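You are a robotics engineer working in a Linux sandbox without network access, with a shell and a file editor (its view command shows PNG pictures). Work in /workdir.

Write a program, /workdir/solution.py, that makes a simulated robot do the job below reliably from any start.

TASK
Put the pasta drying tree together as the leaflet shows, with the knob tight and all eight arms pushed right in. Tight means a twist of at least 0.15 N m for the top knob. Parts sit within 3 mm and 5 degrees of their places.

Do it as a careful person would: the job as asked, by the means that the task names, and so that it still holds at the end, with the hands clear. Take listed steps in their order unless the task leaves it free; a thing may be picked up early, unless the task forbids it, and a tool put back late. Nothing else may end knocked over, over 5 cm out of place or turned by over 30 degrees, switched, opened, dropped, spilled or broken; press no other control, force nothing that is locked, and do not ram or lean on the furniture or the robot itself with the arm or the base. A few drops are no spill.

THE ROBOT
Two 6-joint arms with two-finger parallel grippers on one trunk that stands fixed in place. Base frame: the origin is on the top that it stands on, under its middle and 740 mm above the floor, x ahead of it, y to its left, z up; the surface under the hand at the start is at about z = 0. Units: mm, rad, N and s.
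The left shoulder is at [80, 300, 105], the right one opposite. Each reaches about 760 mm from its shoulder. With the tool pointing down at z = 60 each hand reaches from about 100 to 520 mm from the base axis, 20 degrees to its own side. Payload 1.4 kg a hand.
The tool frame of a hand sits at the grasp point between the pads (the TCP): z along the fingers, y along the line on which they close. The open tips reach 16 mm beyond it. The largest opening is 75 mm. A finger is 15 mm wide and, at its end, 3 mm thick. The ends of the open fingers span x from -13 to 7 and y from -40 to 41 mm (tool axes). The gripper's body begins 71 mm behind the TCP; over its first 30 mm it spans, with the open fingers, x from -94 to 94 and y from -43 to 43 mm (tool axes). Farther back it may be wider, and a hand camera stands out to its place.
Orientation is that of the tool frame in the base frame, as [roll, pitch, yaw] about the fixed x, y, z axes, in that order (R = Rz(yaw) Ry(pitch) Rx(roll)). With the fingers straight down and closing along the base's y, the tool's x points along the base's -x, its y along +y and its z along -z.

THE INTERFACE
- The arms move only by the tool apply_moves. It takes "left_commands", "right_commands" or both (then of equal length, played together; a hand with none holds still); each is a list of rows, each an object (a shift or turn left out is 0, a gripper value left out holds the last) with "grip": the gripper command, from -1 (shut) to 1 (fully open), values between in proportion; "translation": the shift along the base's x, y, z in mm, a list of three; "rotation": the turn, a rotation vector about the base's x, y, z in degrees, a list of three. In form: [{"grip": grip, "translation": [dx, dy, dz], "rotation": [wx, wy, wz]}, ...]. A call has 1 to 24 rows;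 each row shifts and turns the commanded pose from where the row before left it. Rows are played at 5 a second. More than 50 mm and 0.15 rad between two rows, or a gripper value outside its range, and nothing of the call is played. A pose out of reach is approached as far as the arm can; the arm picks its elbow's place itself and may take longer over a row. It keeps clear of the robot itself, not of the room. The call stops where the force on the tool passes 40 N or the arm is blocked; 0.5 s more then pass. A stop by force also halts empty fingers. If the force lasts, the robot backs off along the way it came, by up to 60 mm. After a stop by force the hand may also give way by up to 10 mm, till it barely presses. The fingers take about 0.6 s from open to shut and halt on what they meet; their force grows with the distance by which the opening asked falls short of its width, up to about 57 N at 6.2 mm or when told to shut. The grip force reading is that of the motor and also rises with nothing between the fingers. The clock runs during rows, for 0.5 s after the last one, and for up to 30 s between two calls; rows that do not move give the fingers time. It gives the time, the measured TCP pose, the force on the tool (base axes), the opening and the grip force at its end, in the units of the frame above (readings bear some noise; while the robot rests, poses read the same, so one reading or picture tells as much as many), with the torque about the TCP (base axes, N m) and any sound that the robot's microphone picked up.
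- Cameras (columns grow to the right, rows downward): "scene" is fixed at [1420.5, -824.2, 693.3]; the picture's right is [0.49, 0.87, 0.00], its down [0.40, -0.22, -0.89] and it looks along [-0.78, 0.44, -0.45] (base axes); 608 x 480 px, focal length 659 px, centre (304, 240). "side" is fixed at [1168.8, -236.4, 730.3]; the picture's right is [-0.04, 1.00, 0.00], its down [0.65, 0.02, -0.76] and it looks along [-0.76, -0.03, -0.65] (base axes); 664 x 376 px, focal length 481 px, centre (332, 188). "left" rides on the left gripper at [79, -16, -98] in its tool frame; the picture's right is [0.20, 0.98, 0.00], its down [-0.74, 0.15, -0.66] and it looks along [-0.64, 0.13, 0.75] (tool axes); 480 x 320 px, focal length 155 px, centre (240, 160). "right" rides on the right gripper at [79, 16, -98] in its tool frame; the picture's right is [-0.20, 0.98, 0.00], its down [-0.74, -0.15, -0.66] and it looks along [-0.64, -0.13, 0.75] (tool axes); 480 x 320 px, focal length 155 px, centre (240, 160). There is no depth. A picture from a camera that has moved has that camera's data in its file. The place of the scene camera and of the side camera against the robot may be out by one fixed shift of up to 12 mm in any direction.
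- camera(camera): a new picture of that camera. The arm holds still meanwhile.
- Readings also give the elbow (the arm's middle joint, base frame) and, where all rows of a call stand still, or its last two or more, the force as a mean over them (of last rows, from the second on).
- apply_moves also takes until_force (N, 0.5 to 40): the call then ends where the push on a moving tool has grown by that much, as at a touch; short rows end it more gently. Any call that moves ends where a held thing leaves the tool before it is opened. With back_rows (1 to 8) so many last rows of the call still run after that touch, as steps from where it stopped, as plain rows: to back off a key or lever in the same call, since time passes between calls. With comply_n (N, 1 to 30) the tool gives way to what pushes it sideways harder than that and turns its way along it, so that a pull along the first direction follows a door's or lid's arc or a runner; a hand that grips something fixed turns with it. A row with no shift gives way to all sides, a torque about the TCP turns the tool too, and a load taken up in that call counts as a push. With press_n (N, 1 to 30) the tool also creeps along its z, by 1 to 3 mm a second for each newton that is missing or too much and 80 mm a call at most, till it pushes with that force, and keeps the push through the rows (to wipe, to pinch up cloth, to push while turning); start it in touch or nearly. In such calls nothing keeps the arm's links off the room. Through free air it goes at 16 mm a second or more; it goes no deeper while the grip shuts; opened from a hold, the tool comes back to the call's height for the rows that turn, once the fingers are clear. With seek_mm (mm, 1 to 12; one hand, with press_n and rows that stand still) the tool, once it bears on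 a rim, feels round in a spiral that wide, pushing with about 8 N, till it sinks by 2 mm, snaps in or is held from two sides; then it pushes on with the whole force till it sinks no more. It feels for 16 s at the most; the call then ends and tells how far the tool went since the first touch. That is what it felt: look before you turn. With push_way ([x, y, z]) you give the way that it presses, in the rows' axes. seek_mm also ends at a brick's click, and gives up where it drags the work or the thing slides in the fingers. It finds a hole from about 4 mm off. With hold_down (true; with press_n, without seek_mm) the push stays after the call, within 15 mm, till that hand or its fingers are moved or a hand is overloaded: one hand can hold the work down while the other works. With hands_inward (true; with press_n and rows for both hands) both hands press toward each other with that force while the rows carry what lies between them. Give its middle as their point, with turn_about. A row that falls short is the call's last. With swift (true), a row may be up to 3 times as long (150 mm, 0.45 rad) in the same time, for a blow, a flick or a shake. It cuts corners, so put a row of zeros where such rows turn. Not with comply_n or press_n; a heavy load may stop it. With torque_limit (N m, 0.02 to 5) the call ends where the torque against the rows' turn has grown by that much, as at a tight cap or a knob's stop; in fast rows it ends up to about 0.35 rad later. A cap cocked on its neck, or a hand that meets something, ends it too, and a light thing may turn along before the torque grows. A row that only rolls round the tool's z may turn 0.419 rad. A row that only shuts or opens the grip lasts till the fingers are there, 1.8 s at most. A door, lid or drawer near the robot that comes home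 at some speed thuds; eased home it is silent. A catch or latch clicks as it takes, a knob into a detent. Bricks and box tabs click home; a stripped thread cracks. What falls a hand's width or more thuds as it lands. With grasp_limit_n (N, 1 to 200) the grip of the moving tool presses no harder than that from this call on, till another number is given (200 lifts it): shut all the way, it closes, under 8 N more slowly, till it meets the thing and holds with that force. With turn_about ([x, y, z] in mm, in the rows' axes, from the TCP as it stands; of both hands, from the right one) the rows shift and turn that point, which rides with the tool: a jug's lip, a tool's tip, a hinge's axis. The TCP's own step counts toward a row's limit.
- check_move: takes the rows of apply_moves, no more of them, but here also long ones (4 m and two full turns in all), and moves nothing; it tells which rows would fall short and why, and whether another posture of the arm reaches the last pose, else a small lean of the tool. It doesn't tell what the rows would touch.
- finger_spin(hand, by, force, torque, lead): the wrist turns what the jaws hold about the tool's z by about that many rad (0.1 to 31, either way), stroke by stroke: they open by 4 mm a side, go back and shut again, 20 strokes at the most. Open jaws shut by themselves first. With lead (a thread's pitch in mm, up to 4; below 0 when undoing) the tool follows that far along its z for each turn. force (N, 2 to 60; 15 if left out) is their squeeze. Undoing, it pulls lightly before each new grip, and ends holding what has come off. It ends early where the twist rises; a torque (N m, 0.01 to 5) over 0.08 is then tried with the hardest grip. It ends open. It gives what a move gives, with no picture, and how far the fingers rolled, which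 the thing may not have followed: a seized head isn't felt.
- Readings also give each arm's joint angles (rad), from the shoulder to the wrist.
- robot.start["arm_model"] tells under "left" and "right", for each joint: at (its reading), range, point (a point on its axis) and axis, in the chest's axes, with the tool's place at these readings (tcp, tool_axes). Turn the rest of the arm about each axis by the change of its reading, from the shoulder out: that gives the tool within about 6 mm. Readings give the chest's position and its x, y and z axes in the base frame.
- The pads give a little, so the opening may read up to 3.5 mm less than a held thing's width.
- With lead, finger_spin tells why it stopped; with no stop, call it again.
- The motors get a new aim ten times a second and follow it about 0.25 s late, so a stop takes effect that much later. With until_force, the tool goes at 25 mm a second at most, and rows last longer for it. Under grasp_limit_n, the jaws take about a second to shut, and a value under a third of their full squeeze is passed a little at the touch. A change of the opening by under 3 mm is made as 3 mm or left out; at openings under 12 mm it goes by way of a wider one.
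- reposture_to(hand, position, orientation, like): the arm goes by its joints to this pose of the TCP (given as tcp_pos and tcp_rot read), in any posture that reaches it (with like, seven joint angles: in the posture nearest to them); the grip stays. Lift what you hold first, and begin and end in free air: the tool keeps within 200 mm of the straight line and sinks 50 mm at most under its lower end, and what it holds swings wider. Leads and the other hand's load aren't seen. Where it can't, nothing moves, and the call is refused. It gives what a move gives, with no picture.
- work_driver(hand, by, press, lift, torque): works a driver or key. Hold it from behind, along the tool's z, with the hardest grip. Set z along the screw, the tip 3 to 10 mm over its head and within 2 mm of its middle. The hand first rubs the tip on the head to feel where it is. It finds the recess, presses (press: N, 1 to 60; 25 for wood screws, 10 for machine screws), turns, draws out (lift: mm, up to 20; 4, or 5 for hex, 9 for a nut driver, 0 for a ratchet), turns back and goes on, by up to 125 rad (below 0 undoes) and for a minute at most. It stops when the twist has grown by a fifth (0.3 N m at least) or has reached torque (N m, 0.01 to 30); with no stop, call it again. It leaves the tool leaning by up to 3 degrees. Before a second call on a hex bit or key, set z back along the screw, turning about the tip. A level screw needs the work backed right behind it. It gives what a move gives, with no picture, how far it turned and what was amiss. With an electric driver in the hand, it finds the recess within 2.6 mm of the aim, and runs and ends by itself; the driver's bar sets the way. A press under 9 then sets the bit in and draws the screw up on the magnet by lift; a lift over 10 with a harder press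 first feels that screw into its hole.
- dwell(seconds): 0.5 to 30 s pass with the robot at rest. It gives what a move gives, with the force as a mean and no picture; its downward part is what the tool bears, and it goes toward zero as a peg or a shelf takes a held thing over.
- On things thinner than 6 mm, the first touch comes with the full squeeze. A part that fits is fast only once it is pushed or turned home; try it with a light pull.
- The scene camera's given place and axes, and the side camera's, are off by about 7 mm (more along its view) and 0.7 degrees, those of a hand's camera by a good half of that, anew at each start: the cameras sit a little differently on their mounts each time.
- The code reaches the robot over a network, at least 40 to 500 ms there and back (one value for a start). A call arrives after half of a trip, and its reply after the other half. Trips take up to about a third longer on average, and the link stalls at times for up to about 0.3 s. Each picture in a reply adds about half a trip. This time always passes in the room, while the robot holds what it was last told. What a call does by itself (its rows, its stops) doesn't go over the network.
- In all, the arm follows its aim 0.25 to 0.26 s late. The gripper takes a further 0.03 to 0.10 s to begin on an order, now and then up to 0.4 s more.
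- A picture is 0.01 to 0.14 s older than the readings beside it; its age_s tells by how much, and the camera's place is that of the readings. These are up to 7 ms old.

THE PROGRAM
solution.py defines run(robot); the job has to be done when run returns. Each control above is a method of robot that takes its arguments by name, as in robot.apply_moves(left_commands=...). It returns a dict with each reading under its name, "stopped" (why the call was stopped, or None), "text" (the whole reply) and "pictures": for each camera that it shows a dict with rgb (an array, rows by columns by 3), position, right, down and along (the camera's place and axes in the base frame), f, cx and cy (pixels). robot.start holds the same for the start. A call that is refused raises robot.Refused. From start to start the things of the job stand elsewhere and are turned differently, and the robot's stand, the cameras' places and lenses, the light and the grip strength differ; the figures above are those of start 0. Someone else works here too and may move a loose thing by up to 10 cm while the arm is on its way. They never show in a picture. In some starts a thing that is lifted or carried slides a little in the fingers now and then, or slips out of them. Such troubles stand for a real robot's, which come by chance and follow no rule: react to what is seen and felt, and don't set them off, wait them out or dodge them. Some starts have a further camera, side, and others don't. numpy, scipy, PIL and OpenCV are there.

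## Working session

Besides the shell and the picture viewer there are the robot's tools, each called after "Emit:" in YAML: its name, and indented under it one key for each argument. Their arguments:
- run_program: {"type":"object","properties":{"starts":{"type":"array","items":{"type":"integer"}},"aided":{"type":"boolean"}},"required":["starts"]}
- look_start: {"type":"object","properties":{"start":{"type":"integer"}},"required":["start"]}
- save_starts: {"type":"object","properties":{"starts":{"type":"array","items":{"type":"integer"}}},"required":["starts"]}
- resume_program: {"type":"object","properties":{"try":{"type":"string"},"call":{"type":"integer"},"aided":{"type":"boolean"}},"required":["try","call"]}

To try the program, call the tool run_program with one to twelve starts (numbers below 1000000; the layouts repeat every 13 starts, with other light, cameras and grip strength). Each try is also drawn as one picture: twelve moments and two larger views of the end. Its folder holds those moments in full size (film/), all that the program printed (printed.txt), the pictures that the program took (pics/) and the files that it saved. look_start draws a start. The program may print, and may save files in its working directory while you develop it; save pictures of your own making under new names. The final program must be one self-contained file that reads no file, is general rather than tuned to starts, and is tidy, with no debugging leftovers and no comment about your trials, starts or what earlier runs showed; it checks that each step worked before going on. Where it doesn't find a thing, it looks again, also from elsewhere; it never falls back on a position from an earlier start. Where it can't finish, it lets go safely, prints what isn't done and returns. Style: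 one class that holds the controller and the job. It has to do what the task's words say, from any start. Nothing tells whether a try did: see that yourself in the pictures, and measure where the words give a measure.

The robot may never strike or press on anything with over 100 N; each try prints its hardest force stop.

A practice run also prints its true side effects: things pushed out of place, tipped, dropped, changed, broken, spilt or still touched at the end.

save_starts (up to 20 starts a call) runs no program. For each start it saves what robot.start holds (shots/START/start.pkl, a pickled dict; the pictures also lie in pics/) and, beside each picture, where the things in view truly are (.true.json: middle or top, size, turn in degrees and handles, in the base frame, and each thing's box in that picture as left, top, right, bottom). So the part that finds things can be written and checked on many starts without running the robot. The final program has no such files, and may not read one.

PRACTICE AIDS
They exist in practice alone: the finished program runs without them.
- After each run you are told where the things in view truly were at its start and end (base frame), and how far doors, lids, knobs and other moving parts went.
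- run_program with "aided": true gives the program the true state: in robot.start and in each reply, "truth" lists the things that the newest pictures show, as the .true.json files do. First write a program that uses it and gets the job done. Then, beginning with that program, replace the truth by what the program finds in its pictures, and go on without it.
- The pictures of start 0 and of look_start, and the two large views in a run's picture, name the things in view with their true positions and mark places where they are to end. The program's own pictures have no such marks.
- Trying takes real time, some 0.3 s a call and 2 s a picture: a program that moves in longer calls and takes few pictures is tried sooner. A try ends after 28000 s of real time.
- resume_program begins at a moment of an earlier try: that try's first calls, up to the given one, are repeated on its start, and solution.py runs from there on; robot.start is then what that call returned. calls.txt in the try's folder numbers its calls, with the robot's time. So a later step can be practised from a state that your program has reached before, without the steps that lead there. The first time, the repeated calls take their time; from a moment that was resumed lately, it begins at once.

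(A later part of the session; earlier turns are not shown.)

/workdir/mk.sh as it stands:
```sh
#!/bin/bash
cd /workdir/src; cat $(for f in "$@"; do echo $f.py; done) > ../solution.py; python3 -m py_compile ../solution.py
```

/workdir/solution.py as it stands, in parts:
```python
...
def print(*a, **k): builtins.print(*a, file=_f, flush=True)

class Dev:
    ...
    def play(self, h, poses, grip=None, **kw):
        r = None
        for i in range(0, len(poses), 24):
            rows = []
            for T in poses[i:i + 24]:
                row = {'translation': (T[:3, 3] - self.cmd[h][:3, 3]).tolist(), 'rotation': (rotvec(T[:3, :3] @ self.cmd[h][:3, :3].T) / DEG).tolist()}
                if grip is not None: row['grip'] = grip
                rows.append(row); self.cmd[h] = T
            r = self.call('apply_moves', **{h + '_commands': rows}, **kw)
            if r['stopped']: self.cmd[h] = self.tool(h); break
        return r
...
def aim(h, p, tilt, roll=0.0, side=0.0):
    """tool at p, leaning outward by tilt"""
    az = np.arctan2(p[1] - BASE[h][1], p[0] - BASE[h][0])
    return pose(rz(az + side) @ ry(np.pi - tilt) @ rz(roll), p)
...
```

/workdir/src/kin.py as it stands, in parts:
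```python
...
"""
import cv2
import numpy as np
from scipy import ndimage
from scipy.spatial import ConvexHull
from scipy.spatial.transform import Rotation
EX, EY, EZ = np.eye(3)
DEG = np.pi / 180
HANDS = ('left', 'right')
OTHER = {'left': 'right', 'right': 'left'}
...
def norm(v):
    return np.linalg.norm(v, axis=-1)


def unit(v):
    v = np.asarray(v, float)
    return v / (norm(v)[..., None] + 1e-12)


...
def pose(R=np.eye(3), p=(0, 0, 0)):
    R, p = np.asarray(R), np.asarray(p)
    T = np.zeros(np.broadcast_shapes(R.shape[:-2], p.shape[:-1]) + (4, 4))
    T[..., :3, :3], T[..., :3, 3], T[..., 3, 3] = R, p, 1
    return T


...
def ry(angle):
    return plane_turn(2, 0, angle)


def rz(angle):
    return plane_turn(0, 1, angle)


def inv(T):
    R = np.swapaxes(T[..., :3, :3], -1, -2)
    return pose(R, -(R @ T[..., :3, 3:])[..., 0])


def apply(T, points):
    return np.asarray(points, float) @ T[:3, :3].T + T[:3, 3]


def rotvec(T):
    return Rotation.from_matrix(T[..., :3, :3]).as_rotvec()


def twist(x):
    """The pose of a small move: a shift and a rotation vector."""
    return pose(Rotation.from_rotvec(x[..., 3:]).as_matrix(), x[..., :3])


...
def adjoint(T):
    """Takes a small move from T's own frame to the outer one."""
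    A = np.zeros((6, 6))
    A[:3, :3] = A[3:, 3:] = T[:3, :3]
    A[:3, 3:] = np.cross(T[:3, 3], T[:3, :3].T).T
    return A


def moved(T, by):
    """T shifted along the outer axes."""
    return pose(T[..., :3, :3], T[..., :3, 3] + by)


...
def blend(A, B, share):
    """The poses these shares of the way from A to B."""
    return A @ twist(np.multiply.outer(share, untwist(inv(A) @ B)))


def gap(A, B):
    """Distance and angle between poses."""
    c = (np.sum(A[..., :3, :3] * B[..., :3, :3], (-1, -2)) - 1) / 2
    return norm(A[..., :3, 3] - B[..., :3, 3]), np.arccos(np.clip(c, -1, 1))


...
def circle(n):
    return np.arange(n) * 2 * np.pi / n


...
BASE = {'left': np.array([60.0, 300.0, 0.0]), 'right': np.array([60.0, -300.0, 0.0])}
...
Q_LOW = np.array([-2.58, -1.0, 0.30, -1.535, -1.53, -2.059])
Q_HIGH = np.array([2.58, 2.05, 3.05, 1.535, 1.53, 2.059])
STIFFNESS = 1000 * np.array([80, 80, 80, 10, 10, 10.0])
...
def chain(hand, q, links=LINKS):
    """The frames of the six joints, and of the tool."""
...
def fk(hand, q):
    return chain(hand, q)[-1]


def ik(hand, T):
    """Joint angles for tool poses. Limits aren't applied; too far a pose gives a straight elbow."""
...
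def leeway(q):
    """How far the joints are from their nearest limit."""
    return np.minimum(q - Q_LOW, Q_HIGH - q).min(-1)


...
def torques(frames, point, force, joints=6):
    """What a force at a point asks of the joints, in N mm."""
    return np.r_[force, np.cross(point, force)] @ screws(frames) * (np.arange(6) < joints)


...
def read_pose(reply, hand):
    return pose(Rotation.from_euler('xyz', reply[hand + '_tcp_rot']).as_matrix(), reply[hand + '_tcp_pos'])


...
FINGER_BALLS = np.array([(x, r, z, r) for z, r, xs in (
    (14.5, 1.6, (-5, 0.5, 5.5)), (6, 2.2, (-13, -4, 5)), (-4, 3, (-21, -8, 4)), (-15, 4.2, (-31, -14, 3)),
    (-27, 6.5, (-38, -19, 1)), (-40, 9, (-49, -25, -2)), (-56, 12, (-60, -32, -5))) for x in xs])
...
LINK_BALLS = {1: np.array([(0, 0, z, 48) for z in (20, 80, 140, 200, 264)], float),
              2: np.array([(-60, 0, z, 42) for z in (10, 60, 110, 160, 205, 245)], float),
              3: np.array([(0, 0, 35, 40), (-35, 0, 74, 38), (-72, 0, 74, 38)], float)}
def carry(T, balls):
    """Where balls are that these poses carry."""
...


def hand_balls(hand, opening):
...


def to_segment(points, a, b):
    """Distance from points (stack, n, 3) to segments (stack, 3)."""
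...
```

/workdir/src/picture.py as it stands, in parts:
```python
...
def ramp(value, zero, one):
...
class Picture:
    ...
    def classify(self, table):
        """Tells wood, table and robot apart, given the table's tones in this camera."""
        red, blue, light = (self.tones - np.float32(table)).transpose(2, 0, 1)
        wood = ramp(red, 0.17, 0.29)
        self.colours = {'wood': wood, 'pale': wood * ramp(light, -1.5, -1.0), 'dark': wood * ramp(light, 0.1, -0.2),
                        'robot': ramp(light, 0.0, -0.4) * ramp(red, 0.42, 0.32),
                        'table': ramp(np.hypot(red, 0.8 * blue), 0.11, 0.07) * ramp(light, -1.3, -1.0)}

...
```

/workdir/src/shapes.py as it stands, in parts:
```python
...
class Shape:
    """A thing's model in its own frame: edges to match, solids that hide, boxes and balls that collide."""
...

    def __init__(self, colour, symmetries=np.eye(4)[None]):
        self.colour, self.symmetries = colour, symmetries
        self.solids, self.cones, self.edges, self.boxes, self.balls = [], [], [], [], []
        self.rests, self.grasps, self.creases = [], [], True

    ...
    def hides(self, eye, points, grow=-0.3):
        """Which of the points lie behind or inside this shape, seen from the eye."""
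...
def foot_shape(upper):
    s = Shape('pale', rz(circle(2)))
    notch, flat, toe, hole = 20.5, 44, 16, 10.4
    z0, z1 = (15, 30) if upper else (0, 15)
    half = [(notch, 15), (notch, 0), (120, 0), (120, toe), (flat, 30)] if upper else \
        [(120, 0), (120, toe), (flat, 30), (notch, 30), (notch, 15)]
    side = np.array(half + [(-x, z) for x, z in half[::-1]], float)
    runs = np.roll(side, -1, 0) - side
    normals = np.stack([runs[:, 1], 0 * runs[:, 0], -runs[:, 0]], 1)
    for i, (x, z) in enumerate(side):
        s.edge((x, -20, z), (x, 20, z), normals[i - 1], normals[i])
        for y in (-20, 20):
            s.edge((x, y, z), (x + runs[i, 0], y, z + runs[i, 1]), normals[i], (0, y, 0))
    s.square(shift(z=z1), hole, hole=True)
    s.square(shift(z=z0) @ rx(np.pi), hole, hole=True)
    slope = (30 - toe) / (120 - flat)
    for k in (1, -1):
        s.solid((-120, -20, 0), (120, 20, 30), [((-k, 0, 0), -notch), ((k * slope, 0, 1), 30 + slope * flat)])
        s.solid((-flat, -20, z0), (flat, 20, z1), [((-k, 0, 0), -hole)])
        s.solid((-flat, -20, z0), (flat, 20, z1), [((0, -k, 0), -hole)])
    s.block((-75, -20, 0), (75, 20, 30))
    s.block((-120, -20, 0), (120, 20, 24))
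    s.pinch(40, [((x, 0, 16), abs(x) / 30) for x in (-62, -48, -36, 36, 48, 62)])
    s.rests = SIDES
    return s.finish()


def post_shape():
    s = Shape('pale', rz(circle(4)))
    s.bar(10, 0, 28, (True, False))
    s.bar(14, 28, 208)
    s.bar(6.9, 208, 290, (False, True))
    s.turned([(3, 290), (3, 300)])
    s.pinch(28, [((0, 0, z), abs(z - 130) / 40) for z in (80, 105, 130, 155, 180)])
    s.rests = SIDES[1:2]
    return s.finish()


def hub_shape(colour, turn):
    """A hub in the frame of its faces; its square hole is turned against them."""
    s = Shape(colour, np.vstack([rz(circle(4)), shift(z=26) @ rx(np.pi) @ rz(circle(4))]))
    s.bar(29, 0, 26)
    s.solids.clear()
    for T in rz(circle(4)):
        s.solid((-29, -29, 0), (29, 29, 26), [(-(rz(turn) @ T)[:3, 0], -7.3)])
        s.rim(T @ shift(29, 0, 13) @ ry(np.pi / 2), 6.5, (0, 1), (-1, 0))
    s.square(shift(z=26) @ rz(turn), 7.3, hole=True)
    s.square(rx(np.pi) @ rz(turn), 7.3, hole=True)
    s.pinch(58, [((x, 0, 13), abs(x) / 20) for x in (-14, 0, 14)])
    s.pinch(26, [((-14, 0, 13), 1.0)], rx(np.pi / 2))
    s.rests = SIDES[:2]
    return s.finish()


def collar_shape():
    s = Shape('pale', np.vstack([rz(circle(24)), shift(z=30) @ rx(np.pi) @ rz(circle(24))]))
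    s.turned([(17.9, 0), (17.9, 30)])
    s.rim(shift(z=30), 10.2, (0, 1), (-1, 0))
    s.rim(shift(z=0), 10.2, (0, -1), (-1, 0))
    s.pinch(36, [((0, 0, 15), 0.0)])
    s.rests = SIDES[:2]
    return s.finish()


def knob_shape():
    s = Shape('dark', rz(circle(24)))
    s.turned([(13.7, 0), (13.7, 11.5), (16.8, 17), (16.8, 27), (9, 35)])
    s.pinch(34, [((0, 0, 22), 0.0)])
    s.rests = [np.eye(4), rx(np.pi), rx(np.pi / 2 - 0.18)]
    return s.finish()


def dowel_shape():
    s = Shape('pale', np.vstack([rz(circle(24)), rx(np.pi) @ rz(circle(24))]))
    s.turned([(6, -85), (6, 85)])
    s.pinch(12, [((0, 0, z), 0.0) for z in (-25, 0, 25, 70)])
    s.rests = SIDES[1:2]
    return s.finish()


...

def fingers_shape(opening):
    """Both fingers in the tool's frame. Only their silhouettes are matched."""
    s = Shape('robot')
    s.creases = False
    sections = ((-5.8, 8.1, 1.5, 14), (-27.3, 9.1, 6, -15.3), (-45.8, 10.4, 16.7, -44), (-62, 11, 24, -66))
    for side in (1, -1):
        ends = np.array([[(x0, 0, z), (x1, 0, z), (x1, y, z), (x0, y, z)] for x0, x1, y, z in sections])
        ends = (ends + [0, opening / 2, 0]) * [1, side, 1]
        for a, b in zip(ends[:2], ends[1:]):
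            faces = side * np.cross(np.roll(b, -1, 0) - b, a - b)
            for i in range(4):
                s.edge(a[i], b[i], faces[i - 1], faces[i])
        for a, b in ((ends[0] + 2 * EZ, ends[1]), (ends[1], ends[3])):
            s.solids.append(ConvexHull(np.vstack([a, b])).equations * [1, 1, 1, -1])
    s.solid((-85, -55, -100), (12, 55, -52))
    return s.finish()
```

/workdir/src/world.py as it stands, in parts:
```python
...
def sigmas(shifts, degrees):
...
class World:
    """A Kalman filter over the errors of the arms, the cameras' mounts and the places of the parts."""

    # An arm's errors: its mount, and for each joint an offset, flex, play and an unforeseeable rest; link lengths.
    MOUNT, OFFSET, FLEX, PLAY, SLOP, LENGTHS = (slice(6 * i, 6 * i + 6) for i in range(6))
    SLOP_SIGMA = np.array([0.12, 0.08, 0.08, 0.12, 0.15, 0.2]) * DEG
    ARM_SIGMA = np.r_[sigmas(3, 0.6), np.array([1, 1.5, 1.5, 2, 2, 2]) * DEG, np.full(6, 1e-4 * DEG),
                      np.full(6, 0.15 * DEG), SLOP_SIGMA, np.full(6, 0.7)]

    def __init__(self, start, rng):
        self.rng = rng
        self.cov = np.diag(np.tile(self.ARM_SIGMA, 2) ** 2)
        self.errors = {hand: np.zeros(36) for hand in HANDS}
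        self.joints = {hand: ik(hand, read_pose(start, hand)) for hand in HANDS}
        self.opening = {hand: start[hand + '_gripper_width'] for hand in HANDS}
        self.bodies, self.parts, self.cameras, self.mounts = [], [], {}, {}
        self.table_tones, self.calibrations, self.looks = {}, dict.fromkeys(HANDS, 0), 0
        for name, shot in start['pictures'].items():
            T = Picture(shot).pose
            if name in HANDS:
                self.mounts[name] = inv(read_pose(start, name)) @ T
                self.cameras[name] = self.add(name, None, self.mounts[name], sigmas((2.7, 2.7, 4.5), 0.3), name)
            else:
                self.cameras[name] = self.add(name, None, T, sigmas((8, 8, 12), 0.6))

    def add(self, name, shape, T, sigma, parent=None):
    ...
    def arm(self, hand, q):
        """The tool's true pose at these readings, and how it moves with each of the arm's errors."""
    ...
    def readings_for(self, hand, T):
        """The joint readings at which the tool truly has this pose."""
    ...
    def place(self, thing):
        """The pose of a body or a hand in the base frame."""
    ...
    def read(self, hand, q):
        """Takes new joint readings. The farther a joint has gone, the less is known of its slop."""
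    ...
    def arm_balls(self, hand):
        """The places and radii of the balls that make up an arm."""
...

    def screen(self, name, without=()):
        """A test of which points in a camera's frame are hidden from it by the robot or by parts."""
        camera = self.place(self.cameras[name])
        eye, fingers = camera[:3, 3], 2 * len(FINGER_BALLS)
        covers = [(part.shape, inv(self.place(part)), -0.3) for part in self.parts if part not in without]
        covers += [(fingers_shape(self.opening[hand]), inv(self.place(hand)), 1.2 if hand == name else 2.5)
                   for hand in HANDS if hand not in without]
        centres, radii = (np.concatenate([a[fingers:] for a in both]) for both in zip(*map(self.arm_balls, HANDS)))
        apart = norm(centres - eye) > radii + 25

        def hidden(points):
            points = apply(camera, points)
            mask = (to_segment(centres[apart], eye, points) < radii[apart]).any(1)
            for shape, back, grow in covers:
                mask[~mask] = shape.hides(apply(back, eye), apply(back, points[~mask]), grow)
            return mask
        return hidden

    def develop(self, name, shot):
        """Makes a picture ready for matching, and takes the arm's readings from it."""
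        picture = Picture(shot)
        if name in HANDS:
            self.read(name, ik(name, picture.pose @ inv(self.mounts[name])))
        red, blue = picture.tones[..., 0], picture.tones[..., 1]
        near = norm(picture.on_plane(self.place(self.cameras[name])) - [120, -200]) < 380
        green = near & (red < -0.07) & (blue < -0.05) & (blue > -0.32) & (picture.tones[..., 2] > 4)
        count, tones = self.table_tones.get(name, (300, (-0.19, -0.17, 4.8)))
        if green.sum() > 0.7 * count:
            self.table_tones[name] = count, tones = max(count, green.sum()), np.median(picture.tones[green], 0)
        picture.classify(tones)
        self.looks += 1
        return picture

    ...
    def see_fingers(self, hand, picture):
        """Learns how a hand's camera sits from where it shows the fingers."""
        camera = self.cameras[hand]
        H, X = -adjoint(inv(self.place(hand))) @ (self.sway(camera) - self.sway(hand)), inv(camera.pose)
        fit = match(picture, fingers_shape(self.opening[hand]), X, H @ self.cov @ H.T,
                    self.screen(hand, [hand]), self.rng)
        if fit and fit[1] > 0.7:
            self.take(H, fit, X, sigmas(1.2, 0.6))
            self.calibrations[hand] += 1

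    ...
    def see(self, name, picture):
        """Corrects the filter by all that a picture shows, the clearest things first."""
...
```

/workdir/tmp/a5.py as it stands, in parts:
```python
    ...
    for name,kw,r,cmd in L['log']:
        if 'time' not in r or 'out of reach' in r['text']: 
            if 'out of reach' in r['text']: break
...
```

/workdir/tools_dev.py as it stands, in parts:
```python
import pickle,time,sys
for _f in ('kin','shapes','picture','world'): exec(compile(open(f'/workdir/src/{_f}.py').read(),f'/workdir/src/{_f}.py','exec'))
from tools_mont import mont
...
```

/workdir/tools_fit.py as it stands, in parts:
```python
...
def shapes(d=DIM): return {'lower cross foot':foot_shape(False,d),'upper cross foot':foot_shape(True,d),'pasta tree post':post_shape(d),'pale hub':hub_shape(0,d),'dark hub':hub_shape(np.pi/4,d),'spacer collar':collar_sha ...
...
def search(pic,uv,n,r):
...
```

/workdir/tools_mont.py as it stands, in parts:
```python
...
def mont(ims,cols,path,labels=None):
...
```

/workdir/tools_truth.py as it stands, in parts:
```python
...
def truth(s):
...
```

```bash
cd /workdir && ./py - <<'EOF'
s=open('src/picture.py').read()
s=s.replace("""        self.colours = {'wood': wood, 'pale': wood * ramp(light, -1.5, -1.0), 'dark': wood * ramp(light, 0.1, -0.2),
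                        'robot'""","""        self.colours = {'wood': wood, 'pale': wood * ramp(light, -1.7, -1.2),
                        'dark': np.maximum(wood * ramp(light, 0.2, -0.1), ramp(light, -0.9, -1.3)),
                        'robot'""")
open('src/picture.py','w').write(s)
s=open('src/world.py').read()
s=s.replace("np.r_[sigmas(3, 0.6), np.array","np.r_[sigmas(2.5, 0.25), np.array")
s=s.replace("""        self.errors = {hand""","""        stand = np.vstack([np.vstack([adjoint(pose(p=-BASE[hand])), np.zeros((30, 6))]) for hand in HANDS])
        self.cov += stand @ np.diag(sigmas(2, (0.8, 0.8, 0.1)) ** 2) @ stand.T
        self.errors = {hand""",1)
open('src/world.py','w').write(s)
s=open('src/shapes.py').read()
s=s.replace("""    def __init__(self, colour, symmetries=np.eye(4)[None]):
        self.colour, self.symmetries = colour, symmetries""","""    def __init__(self, colour, weight=0.0, symmetries=np.eye(4)[None]):
        self.colour, self.weight, self.symmetries = colour, weight, symmetries""")
s=s.replace("Shape('pale', rz(circle(2)))","Shape('pale', 1.3, rz(circle(2)))").replace("Shape('pale', rz(circle(4)))","Shape('pale', 1.0, rz(circle(4)))").replace("Shape(colour, np.vstack","Shape(colour, 0.5, np.vstack").replace("Shape('pale', np.vstack([rz(circle(24)), shift","Shape('pale', 0.15, np.vstack([rz(circle(24)), shift").replace("Shape('dark', rz","Shape('dark', 0.2, rz").replace("Shape('pale', np.vstack([rz(circle(24)), rx","Shape('pale', 0.12, np.vstack([rz(circle(24)), rx")
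open('src/shapes.py','w').write(s)
EOF
cat > src/room.py <<'EOF'


# ---------------------------------------------------------------- where the arms can go

JOINT_REACH = np.array([450, 420, 330, 240, 180, 110.0])


def distances(a, b):
    """Distances between two sets of points."""
    return np.sqrt(np.maximum(np.sum(a * a, -1)[..., None] + np.sum(b * b, -1) - 2 * a @ b.T, 0))


def to_boxes(points, boxes):
    """Signed distance from points to the nearest of some boxes in their own axes."""
    out = np.abs(points[..., None, :] - boxes[:, 0]) - boxes[:, 1]
    return (norm(np.maximum(out, 0)) + np.minimum(out.max(-1), 0)).min(-1)


class Room:
    """The table, what stands on it besides the parts, and the free ways between these."""

    CELL, CORNER, CELLS, TALLEST = 10.0, np.array([-400.0, -1100.0, 0.0]), (140, 160), 290
    LEEWAY = 5 * DEG

    def __init__(self, world, rng):
        self.world, self.rng = world, rng
        self.views, self.refused = [], {hand: [] for hand in HANDS}
        self.cells = self.CORNER[:2] + self.CELL * np.indices(self.CELLS).transpose(1, 2, 0)
        self.table = np.zeros(self.CELLS)
        self.set_heights(np.full(self.CELLS, self.TALLEST))

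    def set_heights(self, heights):
        self.heights = heights
        filled = (np.arange(40) * self.CELL <= heights[..., None]) & (heights[..., None] > 0)
        self.space = (ndimage.distance_transform_edt(~filled, self.CELL) - self.CELL).astype(np.float32)

    def lookup(self, field, points):
        cells = (points - self.CORNER[:field.ndim]) / self.CELL
        return ndimage.map_coordinates(field, np.moveaxis(cells, -1, 0), order=1, mode='nearest')

    def note(self, name, picture):
        """Keeps what a picture tells of free space: wherever table or wood shows, nothing else stands."""
        table = picture.colours['table'] > 0.5
        other = (~table & (picture.colours['wood'] < 0.5)).astype(np.uint8)
        broad = cv2.morphologyEx(other, cv2.MORPH_OPEN, np.ones((5, 5)))
        drawn = cv2.morphologyEx(broad & (picture.colours['robot'] < 0.5), cv2.MORPH_CLOSE, np.ones((21, 21)))
        free = table | ((broad | drawn) == 0)
        coarse = np.stack(np.meshgrid(*[np.arange(0, n, 4) for n in picture.size]), -1)
        rays = unit(np.concatenate([coarse - picture.centre, np.full(coarse.shape[:2] + (1,), picture.f)], -1))
        covered = self.world.screen(name, self.world.parts)(3000 * rays.reshape(-1, 3)).reshape(coarse.shape[:2])
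        covered = cv2.resize(covered.astype(np.uint8), None, fx=4, fy=4)[:picture.size[1], :picture.size[0]] > 0
        kinds = np.where(covered, 0, 1 + free + table).astype(np.uint8)
        self.views.append((name, self.world.joints.get(name), picture.f, picture.centre, kinds))

    def remap(self):
        """Carves the fixed obstacles and the table's outline out of all noted pictures."""
        levels = np.arange(0, self.TALLEST, 20)
        voxels = np.concatenate([np.repeat(self.cells[:, :, None], len(levels), 2),
                                 np.broadcast_to(levels[:, None], self.CELLS + (len(levels), 1))], -1)
        votes = np.zeros((4,) + voxels.shape[:3], np.int16)
        for name, q, f, centre, kinds in self.views:
            camera = self.world.cameras[name].pose
            seen = apply(inv(camera if q is None else self.world.arm(name, q)[0] @ camera), voxels)
            pixels = np.rint(centre + f * seen[..., :2] / np.maximum(seen[..., 2:], 1e-3))
            shown = (seen[..., 2] > 30) & np.all((pixels >= 0) & (pixels < kinds.shape[::-1]), -1)
            shown &= (norm(seen) < 750) | (q is None)
            kind = np.zeros(shown.shape, np.uint8)
            kind[shown] = kinds[tuple(pixels[shown].astype(int).T[::-1])]
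            votes += kind == np.arange(4)[:, None, None, None]
        blocked, wood, table = votes[1:]
        green = ndimage.binary_opening(table[..., 0] > 0.5 * (wood + blocked)[..., 0], np.ones((3, 3)))
        labels, _ = ndimage.label(ndimage.binary_closing(green, np.ones((5, 5))))
        near = labels[(norm(self.cells - [150, -150]) < 250) & (labels > 0)]
        top = np.zeros(self.CELLS, np.uint8)
        if len(near):
            top = cv2.fillConvexPoly(top, cv2.convexHull(np.argwhere(labels == np.bincount(near).argmax())[:, ::-1]
                                                         .astype(np.int32)), 1)
        standing = wood + table <= 0.2 * blocked
        solid = standing[..., 0] & ((top > 0) | (self.cells[..., 0] < 0) | (self.cells[..., 1] < -700))
        for centre, half in (((0, 0), (65, 65)), (BASE['left'][:2], (75, 120)), (BASE['right'][:2], (75, 120))):
            solid &= np.any(np.abs(self.cells - centre) > half, -1)
        solid = ndimage.binary_opening(solid, np.ones((5, 5)))
        self.set_heights(solid * np.minimum((standing * levels).max(2) + 20, self.TALLEST))
        self.table = ndimage.distance_transform_edt((top > 0) & ~solid, self.CELL) - self.CELL

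    def scene(self, skip=()):
        return [(part.shape, self.world.place(part)) for part in self.world.parts if part not in skip]

    @staticmethod
    def own_room(hand, frames, centres, radii, carried):
        """Distance to the robot's trunk and pole, and of the hand to its own arm."""
        base, front = BASE[hand], centres[:, :carried]
        room = [to_segment(centres, 0 * EZ, 68 * EZ) - 43 - radii,
                to_segment(centres, 25 * EX, np.array([-213.0, 0, 700])) - 28 - radii,
                to_segment(front, base, base + 87 * EZ) - 69 - radii[:carried],
                to_segment(front, frames[1][:, :3, 3], frames[2][:, :3, 3]) - 35 - radii[:carried],
                to_boxes(front - base, np.array([[(0, 0, 0), (35, 100, 20)]])) - 10 - radii[:carried]]
        return np.hstack(room).min(1)

    def clearance(self, hand, q, opening, scene, held=None, others=()):
        """The room round an arm at these joint angles. held is (shape, pose in the tool); others are more balls."""
        if len(q) > 400:
            return np.concatenate([self.clearance(hand, part, opening, scene, held, others)
                                   for part in np.array_split(q, len(q) // 400 + 1)])
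        frames = chain(hand, q)
        groups = [(frames[6], hand_balls(hand, opening))] + ([(frames[6] @ held[1], held[0].balls)] if held else [])
        carried = sum(len(balls) for _, balls in groups)
        groups += [(frames[i], balls) for i, balls in LINK_BALLS.items()]
        centres = np.concatenate([carry(T, balls) for T, balls in groups], 1)
        radii = np.concatenate([balls[:, 3] for _, balls in groups])
        room = np.minimum(centres[..., 2], self.lookup(self.space, centres) - 3)
        for shape, T in scene:
            near = norm(centres - apply(T, shape.middle)) < shape.radius + radii + 45
            room[near] = np.minimum(room[near], to_boxes(apply(inv(T), centres[near]), shape.boxes))
        for at, sizes in others:
            room = np.minimum(room, (distances(centres.astype(np.float32), at.astype(np.float32)) - sizes).min(-1) - 4)
        room = np.minimum((room - radii).min(1), 3 * self.own_room(hand, frames, centres, radii, carried) - 3)
        for refused in self.refused[hand]:
            room = np.minimum(room, norm((q - refused) * JOINT_REACH) - 25)
        return np.minimum(room, 45)

    def route(self, hand, start, goal, free, margin=22.0):
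        """Joint angles to go by, in straight stretches that keep clear; None if there is no way."""
        ends = np.array([start, goal])
        at_ends = free(ends)

        def passable(a, b):
            q = np.linspace(a, b, int(norm((b - a) * JOINT_REACH) / 14) + 2)
            away = distances(q * JOINT_REACH, ends * JOINT_REACH)
            wanted = np.minimum(margin, (np.minimum(at_ends, 0.6 * at_ends) - 1.5 + 0.08 * away).min(1))
            return np.all(free(q[::5]) > wanted[::5]) and np.all(free(q) > wanted)
        if passable(start, goal):
            return ends
        for count, spread in ((150, 0.25), (400, 0.45), (900, 0.7)):
            share = np.clip(self.rng.uniform(-0.4, 1.4, (count, 1)), 0, 1)
            nodes = start + share * (goal - start) + spread * self.rng.uniform(0.3, 1.2, (count, 1)) * (
                self.rng.standard_normal((count, 6)) * [0.7, 0.7, 0.9, 1, 1, 1] - [0, 0.6, 0.4, 0, 0, 0])
            nodes = nodes[leeway(nodes) > 1.5 * self.LEEWAY]
            nodes = np.vstack([ends, nodes[free(nodes) > margin][:160]])
            lengths = distances(nodes * JOINT_REACH, nodes * JOINT_REACH) + 30
            proven = set()
            for _ in range(count):
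                costs, before = dijkstra(lengths, indices=0, return_predecessors=True)
                if np.isinf(costs[1]):
                    break
                path = [1]
                while path[-1]:
                    path.append(before[path[-1]])
                for step in zip(path, path[1:]):
                    if step not in proven and not passable(*nodes[list(step)]):
                        lengths[step] = lengths[step[::-1]] = 0
                        break
                    proven.add(step)
                else:
                    return nodes[path[::-1]]
        return None

    def viewpoints(self, hand, target, near, far, liking, count=9000):
        """Joint angles from which the hand's camera shows a point, best first. liking rates the camera's place."""
        rng, mount = self.rng, self.world.cameras[hand].pose
        away = unit(rng.standard_normal((count, 3)))
        away[:, 2] = np.abs(away[:, 2]) * 1.15 - 0.15
        away, distance = unit(away), rng.uniform(near, far, count)
        ray = unit(np.stack([rng.uniform(-0.8, 0.8, count), rng.uniform(-0.7, -0.3, count), np.ones(count)], 1))

        def frame(z, hint):
            x = unit(np.cross(hint, z))
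            return pose(np.stack([x, np.cross(z, x), z], -1))
        camera = moved(frame(-away, rng.standard_normal((count, 3))) @ inv(frame(ray, EY)),
                       target + away * distance[:, None])
        q = ik(hand, camera @ inv(mount))
        keep = leeway(q) > 1.6 * self.LEEWAY
        cost = (2 * (distance - near) / (far - near) + ray[:, 0] ** 2 - liking(away)
                + norm((q - self.world.joints[hand]) * JOINT_REACH) / 900)[keep]
        return q[keep][np.argsort(cost)]
EOF
sed -i 's/^from scipy.spatial import ConvexHull/from scipy.sparse.csgraph import dijkstra\nfrom scipy.spatial import ConvexHull/' src/kin.py
sed -i "s/('kin','shapes','picture','world')/('kin','shapes','picture','world','room')/" tools_dev.py
cat > tmp/r1.py <<'EOF'
exec(open('/workdir/tools_dev.py').read())
def showmap(R,T=()):
    im=np.zeros(R.CELLS+(3,),np.uint8); im[R.table>-5]=(60,140,60); h=R.heights; im[h>0]=np.stack([80+h*.6,h*.3,h*.3],-1)[h>0]
    im=cv2.resize(im,None,fx=2,fy=2,interpolation=cv2.INTER_NEAREST)
    for t in T:
        c=(np.array(t['centre'][:2])-R.CORNER[:2])/5
        if t['name']=='leaflet': cv2.polylines(im,[np.int32((apply(rz(t['yaw']*DEG),[(210,96,0),(-210,96,0),(-210,-96,0),(210,-96,0)])[:,:2]/5+c)[:,::-1])],True,(255,255,255))
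        else: cv2.circle(im,(int(c[1]),int(c[0])),3,(255,255,0),-1)
    return im[::-1,::-1]
if __name__=='__main__':
  ims=[]
  for s in (0,1,4,5,6,8,10,25):
    st=pickle.load(open(f'shots/{s}/start.pkl','rb')); W=World(st,np.random.default_rng(0)); R=Room(W,W.rng); t0=time.time()
    for c in ('scene','side','left','right'): R.note(c,W.develop(c,st['pictures'][c]))
    R.remap(); print(time.time()-t0); ims.append(showmap(R,truth(s)))
  mont(ims,4,'tmp/m.png')
EOF
./py tmp/r1.py
```

```text
0.5339078903198242
0.5081470012664795
0.4963185787200928
0.5103294849395752
0.5105288028717041
0.5113480091094971
0.5367293357849121
0.5215592384338379
```

View /workdir/tmp/m.png

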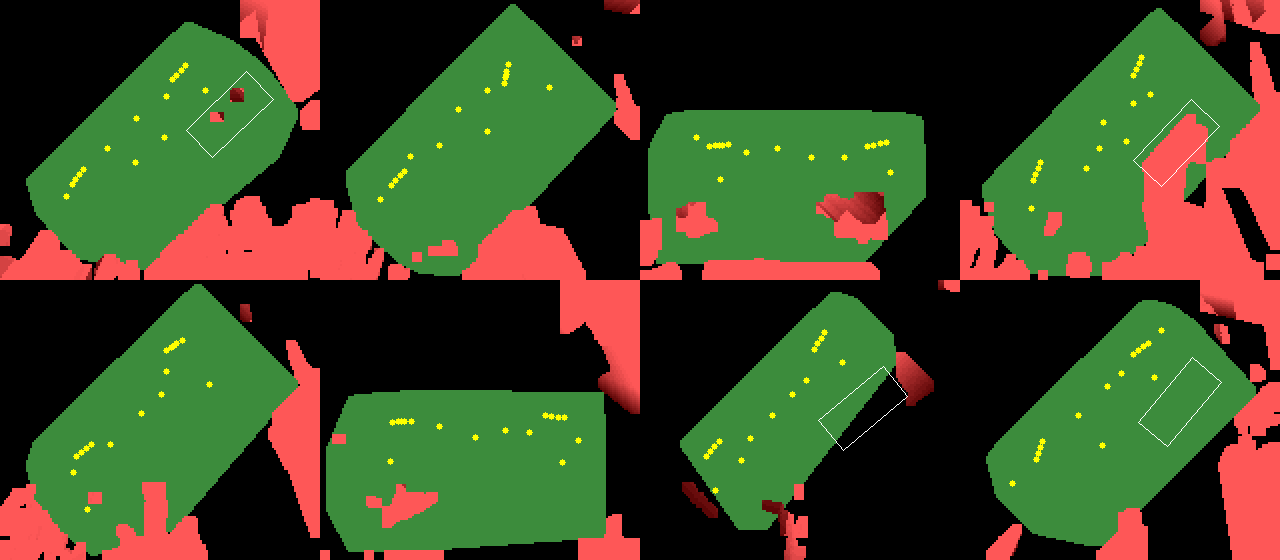

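```bash
cd /workdir && ./py - <<'EOF'
s=open('src/picture.py').read()
s=s.replace("wood = ramp(red, 0.17, 0.29)","wood = ramp(red - 0.7 * blue, 0.2, 0.34) * ramp(red, 0.1, 0.2)")
open('src/picture.py','w').write(s)
EOF
cat > src/control.py <<'EOF'


# ---------------------------------------------------------------- the controller and the job

class Failure(Exception):
    """A step didn't work."""


class Assembler:
    """Drives the two arms and builds the tree."""

    DITHER = np.repeat([1.55, -1.42, 1.29, -1.17, 1.05, -0.94, 0.83, -0.72, 0.6, -0.45, 0, 0], 2)[:-1]
    DITHER_WAYS = np.array([1, 1, -1, 1, -1, 1])

    def __init__(self, robot):
        self.robot, self.reply = robot, robot.start
        self.rng = np.random.default_rng(0)
        self.world = World(robot.start, self.rng)
        self.room = Room(self.world, self.rng)
        self.aim = {hand: read_pose(robot.start, hand) for hand in HANDS}
        self.sag = {hand: np.zeros(6) for hand in HANDS}
        self.friction = {hand: np.array([0.5, 0.6, 0.8, 0.9, 0.75, 0.6]) * DEG for hand in HANDS}
        self.held = dict.fromkeys(HANDS)
        self.part, self.dowels = {}, []

    # ------------------------------------------------------------ moving

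    def call(self, name, **arguments):
        self.reply = getattr(self.robot, name)(**arguments)
        for hand in HANDS:
            self.world.read(hand, ik(hand, read_pose(self.reply, hand)))
            self.world.opening[hand] = self.reply[hand + '_gripper_width']
        return self.reply

    def rows(self, hand, commands):
        poses = np.concatenate([self.aim[hand][None], fk(hand, commands)])
        turns = rotvec(poses[1:] @ inv(poses[:-1])) / DEG
        return [{'translation': step.tolist(), 'rotation': turn.tolist()}
                for step, turn in zip(np.diff(poses[:, :3, 3], axis=0), turns)]

    def play(self, commands, **options):
        """Plays joint commands, one for each row, for one hand or both; long steps are split."""
        commands = {hand: np.vstack([ik(hand, self.aim[hand]), np.clip(q, Q_LOW + 0.003, Q_HIGH - 0.003)])
                    for hand, q in commands.items()}
        splits = 1
        for hand, q in commands.items():
            far, turn = gap(fk(hand, q[:-1]), fk(hand, q[1:]))
            splits = np.maximum(splits, np.ceil(np.maximum(far / 46, turn / 0.138)).astype(int))
        times = np.concatenate([i + np.arange(1, n + 1) / n for i, n in enumerate(splits)])
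        commands = {hand: np.array([np.interp(times, np.arange(len(q)), joint) for joint in q.T]).T
                    for hand, q in commands.items()}
        for first in range(0, len(times), 24):
            batch = {hand: q[first:first + 24] for hand, q in commands.items()}
            for hand, q in batch.items():
                self.vet(hand, q)
            reply = self.call('apply_moves', **{hand + '_commands': self.rows(hand, q) for hand, q in batch.items()},
                              **options)
            halted = reply['stopped'] or 'out of reach' in reply['text']
            for hand, q in batch.items():
                self.aim[hand] = read_pose(reply, hand) if halted else fk(hand, q[-1])
            if halted:
                raise Failure(f"a move was cut short ({reply['stopped']})")

    def vet(self, hand, commands):
        """Asks the robot about moves that pass close to itself, and remembers what it refuses."""
        if self.room.clearance(hand, commands, self.world.opening[hand], None,
                               others=[self.world.arm_balls(OTHER[hand])]).min() < 25:
            text = self.robot.check_move(**{hand + '_commands': self.rows(hand, commands)})['text']
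            short = re.search(r'fall short: row (\d+)', text)
            if short:
                q = commands[int(short.group(1)) - 1]
                self.room.refused[hand].append(ik(hand, self.world.arm(hand, q)[0]))
                raise Failure(f'the {hand} arm would come too near the robot')

    def effort(self, hand, q, push=None):
        """How far the command has to lie beyond the readings to carry the load and to push (point, force)."""
        frames, part = chain(hand, q), self.held[hand]
        torque = np.zeros(6) if push is None else torques(frames, *push)
        if part:
            torque = torque + torques(frames, apply(frames[-1] @ part.pose, part.shape.middle), part.shape.weight * EZ)
        return self.sag[hand] + torque / STIFFNESS

    def track(self, hand, readings, push=None):
        """Commands that lead the readings by the joints' friction."""
        q, friction = self.world.joints[hand], self.friction[hand]
        lead = np.clip((ik(hand, self.aim[hand]) - self.effort(hand, q, push) - q) / friction, -1, 1)
        commands = []
        for wanted in readings:
            lead, q = np.clip(lead + (wanted - q) / (0.12 * DEG), -1, 1), wanted
            commands.append(q + self.effort(hand, q, push) + friction * lead)
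        return np.array(commands)

    def follow(self, hand, path, pace=42.0):
        """Goes through true joint angles, slowly at both ends."""
        if norm((path[-1] - path[0]) * JOINT_REACH) < 0.5 and len(path) == 2:
            return
        readings = np.array([self.world.joints[hand]] + [self.world.readings_for(hand, T) for T in fk(hand, path[1:])])
        marks = np.r_[0, np.cumsum(norm(np.diff(readings, axis=0) * JOINT_REACH) + 1e-6)]
        stops = [0.0]
        while stops[-1] < marks[-1]:
            stops.append(stops[-1] + min(pace, 8 + stops[-1], 5 + 0.45 * (marks[-1] - stops[-1])))
        stops += [marks[-1]] * 2
        self.play({hand: self.track(hand, np.array([np.interp(stops[1:], marks, joint) for joint in readings.T]).T)})

    def slide(self, hand, *poses, pace=18.0):
        """Goes in straight lines through true tool poses."""
        stops = [self.world.place(hand)]
        for T in poses:
            stops += list(blend(stops[-1], T, np.linspace(0, 1, int(gap(stops[-1], T)[0] / 15) + 2)[1:]))
        self.follow(hand, ik(hand, np.array(stops)), pace)

    def settle(self, hand, T, tolerance=0.8, rounds=3, point=(0, 0, 0)):
        """Brings a point on the tool to its place in a true pose, shaking the joints free of their friction."""
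        for _ in range(rounds):
            wanted = self.world.readings_for(hand, T)
            shake = np.outer(self.DITHER, self.friction[hand] * self.DITHER_WAYS)
            self.play({hand: wanted + self.effort(hand, wanted) + shake})
            self.sag[hand] += 0.8 * np.clip(wanted - self.world.joints[hand], -DEG, DEG)
            miss, turn = gap(self.world.place(hand) @ pose(p=point), T @ pose(p=point))
            if miss < tolerance and turn < tolerance * DEG / 2:
                break

    def grip(self, hand, opening, force=200):
        self.call('apply_moves', **{hand + '_commands': [{'grip': float(np.clip(opening / 37.5 - 1, -1, 1))}] * 2},
                  grasp_limit_n=force)
        return self.world.opening[hand]

    def carried(self, hand):
        return self.held[hand] and (self.held[hand].shape, self.held[hand].pose)

    def freedom(self, hand, skip=(), others=None, opening=None):
        """The room that an arm has at any joint angles, as things stand."""
        scene = self.room.scene([self.held[hand], *skip])
        others = [self.world.arm_balls(OTHER[hand])] if others is None else others
        return lambda q: self.room.clearance(hand, q, opening or self.world.opening[hand], scene,
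                                             self.carried(hand), others)

    def posture(self, hand):
        return ik(hand, self.world.place(hand))

    def travel(self, hand, goal):
        """Goes to true joint angles by a free way; the other arm makes room if it has to."""
        free = self.freedom(hand)
        alone = self.freedom(hand, others=[])
        path = None
        if free(goal[None])[0] > min(15, alone(goal[None])[0] - 0.1):
            path = self.room.route(hand, self.posture(hand), goal, free)
        if path is None:
            self.park(OTHER[hand])
            path = self.room.route(hand, self.posture(hand), goal, self.freedom(hand))
        if path is None:
            raise Failure(f'no free way for the {hand} arm')
        self.follow(hand, path)

    def park(self, hand):
        """Draws an arm up and out of the other one's way."""
        goal = np.array([10 if hand == 'left' else -25, -12, 65, 72, 0, 0]) * DEG
        path = self.room.route(hand, self.posture(hand), goal, self.freedom(hand))
        if path is None:
            raise Failure(f'the {hand} arm is hemmed in')
        self.follow(hand, path)

    # ------------------------------------------------------------ looking

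    def snap(self, camera):
        return self.world.develop(camera, self.robot.camera(camera=camera)['pictures'][camera])

    def look(self, camera):
        picture = self.snap(camera)
        self.world.see(camera, picture)
        return picture

    def view(self, hand, targets, near, far, liking=lambda away: 0.0, reserved=()):
        """Takes a hand's camera to where it shows these points, keeping clear of reserved balls."""
        world, targets = self.world, np.atleast_2d(targets)
        candidates = self.room.viewpoints(hand, targets.mean(0), near, far, liking)[:350]
        free = self.freedom(hand, others=[world.arm_balls(OTHER[hand]), *reserved])
        candidates = candidates[free(candidates) > 18][:40] if len(candidates) else candidates
        shown = [world.shows(hand, T, targets) for T in fk(hand, candidates)]
        for i in np.argsort(np.arange(len(shown)) / 120 - np.array(shown))[:3]:
            if shown[i] >= 0.5:
                path = self.room.route(hand, self.posture(hand), candidates[i], self.freedom(hand))
                if path is not None:
                    self.follow(hand, path)
                    return True
        return False

    def rise(self, hand):
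        """Goes straight up from the start, leaning the tool as the wrist needs it."""
        start = read_pose(self.reply, hand)
        heights = np.linspace(start[2, 3], 345, 12)
        commands = ik(hand, moved(start, np.outer(heights - start[2, 3], EZ))
                      @ ry(-np.interp(heights, (150, 250, 345), (0, 30, 52)) * DEG))
        self.play({hand: np.vstack([commands, commands[-1:], commands[-1:]])})

    def survey(self, stations):
        for hand, x, y in stations:
            if self.view(hand, (x, y, 0), 380, 520, lambda away: 3 * away[:, 2]):
                self.room.note(hand, self.scan(hand))
        self.room.remap()

    def scan(self, camera):
        return self.look(camera)
EOF
./py - <<'EOF'
s=open('/workdir/src/kin.py').read()
s=s.replace('import cv2\n','import re\n\nimport cv2\n')
open('/workdir/src/kin.py','w').write(s)
s=open('/workdir/src/room.py').read()
s=s.replace("""        room = np.minimum(centres[..., 2], self.lookup(self.space, centres) - 3)
        for shape, T in scene:""","""        room = np.full(centres.shape[:2], 999.0)
        if scene is not None:
            room = np.minimum(centres[..., 2], self.lookup(self.space, centres) - 3)
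        for shape, T in scene or ():""")
s=s.replace('''"""The room round an arm at these joint angles. held is (shape, pose in the tool); others are more balls."""''','''"""The room round an arm at these joint angles. held is (shape, pose in the tool), and others are more
        balls to keep from. With no scene, only the robot counts."""''')
open('/workdir/src/room.py','w').write(s)
s=open('/workdir/src/world.py').read()
old=s[s.index("    def screen("):s.index("    def develop(")]
new='''    def screen(self, name, without=(), camera=None):
        """A test of which points in a camera's frame are hidden from it by the robot or by parts."""
        arms = [hand for hand in HANDS if camera is None or hand != name]
        camera = self.place(self.cameras[name]) if camera is None else camera
        eye, fingers = camera[:3, 3], 2 * len(FINGER_BALLS)
        covers = [(part.shape, inv(self.place(part)), -0.3) for part in self.parts if part not in without]
        covers += [(fingers_shape(round(self.opening[hand], 1)),
                    self.cameras[hand].pose @ inv(camera) if hand == name else inv(self.place(hand)),
                    1.2 if hand == name else 2.5) for hand in HANDS if hand not in without]
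        centres, radii = (np.concatenate([a[fingers:] for a in both]) for both in zip(*map(self.arm_balls, arms)))
        apart = norm(centres - eye) > radii + 25

        def hidden(points):
            points = apply(camera, points)
            mask = (to_segment(centres[apart], eye, points) < radii[apart]).any(1)
            for shape, back, grow in covers:
                mask[~mask] = shape.hides(apply(back, eye), apply(back, points[~mask]), grow)
            return mask
        return hidden

    def shows(self, hand, tool, points):
        """The share of the points that a hand's camera would have in view, or in front of it, from a tool pose."""
        camera = tool @ self.cameras[hand].pose
        seen = apply(inv(camera), points)
        within = (np.abs(seen[:, 0]) < 1.35 * seen[:, 2]) & (np.abs(seen[:, 1]) < 0.93 * seen[:, 2])
        return np.mean(within & ~self.screen(hand, camera=camera)(seen - 24 * unit(seen)))

'''
s=s.replace(old,new).replace("fingers_shape(self.opening[hand]), X","fingers_shape(round(self.opening[hand], 1)), X")
open('/workdir/src/world.py','w').write(s)
s=open('/workdir/src/shapes.py').read()
s=s.replace("def fingers_shape","@lru_cache(maxsize=8)\ndef fingers_shape")
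open('/workdir/src/shapes.py','w').write(s)
s=open('/workdir/src/kin.py').read()
s=s.replace('import re\n','import re\nfrom functools import lru_cache\n')
open('/workdir/src/kin.py','w').write(s)
EOF
cat > src/dev.py <<'EOF'


import builtins, pickle, time, os, sys, traceback, copy
_f = open('log.txt', 'w')
np.set_printoptions(precision=2, suppress=True, linewidth=200)
def print(*a, **k): builtins.print(*a, file=_f, flush=True)
U = np.array([1, 1, 1, 57.3, 57.3, 57.3])
NAMES={'lower cross foot':'lower foot','upper cross foot':'upper foot','pasta tree post':'post','pale hub':'pale hub','dark hub':'dark hub','spacer collar':'collar','top knob':'knob','drying arm':'dowel'}

class Spy:
    """logs all calls"""
    def __init__(self, robot):
        self.robot = robot; self.start = robot.start; self.log = []; self.shots = []; self.n = 0; self.truth = robot.start.get('truth'); self.owner = None; self.Refused = robot.Refused; self.t = 0; self.wall = 0
    def __getattr__(self, name):
        if name.startswith('__'): raise AttributeError(name)
        def f(**kw):
            t0 = time.time(); r = getattr(self.robot, name)(**kw); self.n += 1; self.wall += time.time() - t0
            if r.get('truth'): self.truth = r['truth']
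            self.t = r.get('time', self.t)
            self.log.append((name, {k: v for k, v in r.items() if k != 'pictures'}))
            extra = [l for l in r['text'].split('\n') if l and not l.startswith(('left_', 'right_', 'time', 'chest', 'taken', 'every row')) and 'joints allow' not in l]
            if r.get('stopped') or (extra and name != 'camera'): print('  |', self.n, name, r.get('stopped'), extra)
            if name == 'camera':
                w = self.owner.world; p = r['pictures'][kw['camera']]
                self.shots.append(dict(p, rgb=cv2.imencode('.png', np.asarray(p['rgb']))[1], cam=kw['camera'], n=self.n, joints=dict(w.joints), opening=dict(w.opening), truth=r.get('truth')))
            return r
        return f

class DevPickler(pickle.Pickler):
    def persistent_id(self, o):
        if isinstance(o, type) and globals().get(o.__name__) is o and o.__name__ in ('Shape', 'Body', 'World', 'Room', 'Picture', 'Spy', 'Dev'): return o.__name__
    def reducer_override(self, o):
        if type(o).__name__ in ('Shape', 'Body', 'World', 'Room', 'Picture'): return object.__new__, (type(o),), o.__dict__
        return NotImplemented
class DevUnpickler(pickle.Unpickler):
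    def persistent_load(self, n): return globals()[n]

class Dev(Assembler):
    def __init__(self, robot):
        spy = Spy(robot); super().__init__(spy); spy.owner = self; self.t0 = time.time(); self.c0 = time.process_time()
    def say(self, *a): print('[%d #%d t=%.0f]' % (self.robot.n, len(self.robot.shots), self.robot.t), *a)
    def snap(self, camera):
        self.flush(); p = super().snap(camera); self.pending = (camera, p, self.robot.shots[-1]); return p
    def call(self, name, **kw):
        self.flush(); return super().call(name, **kw)
    def flush(self):
        if getattr(self, 'pending', None):
            c, pic, shot = self.pending; self.pending = None; W = self.world; back = inv(W.place(W.cameras[c]))
            shot['camera'] = inv(back); shot['parts'] = [(p.name, W.place(p), p.seen == W.looks, p.missed == W.looks) for p in W.parts]
    def checkpoint(self, tag):
        self.flush()
        with open(f'ck_{tag}.pkl', 'wb') as f: DevPickler(f).dump(({k: v for k, v in self.__dict__.items() if k not in ('robot', 'reply', 't0', 'c0')}, self.robot.n))
        self.say('CHECKPOINT', tag, 'wall %.0f robot %.0f cpu %.0f' % (time.time() - self.t0, self.robot.wall, time.process_time() - self.c0))
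    def restore(self, path):
        state, n = DevUnpickler(open(path, 'rb')).load(); self.__dict__.update(state); self.robot.n = n
    def save(self):
        self.flush(); self.say('END wall %.0f robot %.0f cpu %.0f' % (time.time() - self.t0, self.robot.wall, time.process_time() - self.c0))
        pickle.dump({'log': self.robot.log, 'shots': self.robot.shots, 'start': self.robot.start}, open('log.pkl', 'wb'))
    def true(self, name):
        return [(t['centre'], t['yaw'], t.get('tilt')) for t in self.robot.truth or () if NAMES.get(t['name']) == name]
EOF
cat > src/x1.py <<'EOF'

def run(robot):
    d = Dev(robot)
    try:
        for c, shot in robot.start['pictures'].items():
            p = d.world.develop(c, shot); d.world.see(c, p)
            if c not in HANDS: d.room.note(c, p)
        for h in HANDS: d.rise(h)
        d.say('risen', [d.posture(h) / DEG for h in HANDS])
        d.survey([('right', 150, -700), ('right', 330, -600), ('right', 580, -560), ('right', 600, -330), ('right', 380, -380), ('right', 400, -130), ('right', 170, -120)])
        d.park('right')
        d.survey([('left', 280, -80), ('left', 230, 110), ('left', 30, 130), ('left', -120, 100)])
        d.checkpoint('survey')
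    except Exception:
        print(traceback.format_exc())
    finally:
        d.save()
EOF
./mk.sh kin shapes picture world room control dev x1
```

```text
(no output)
```

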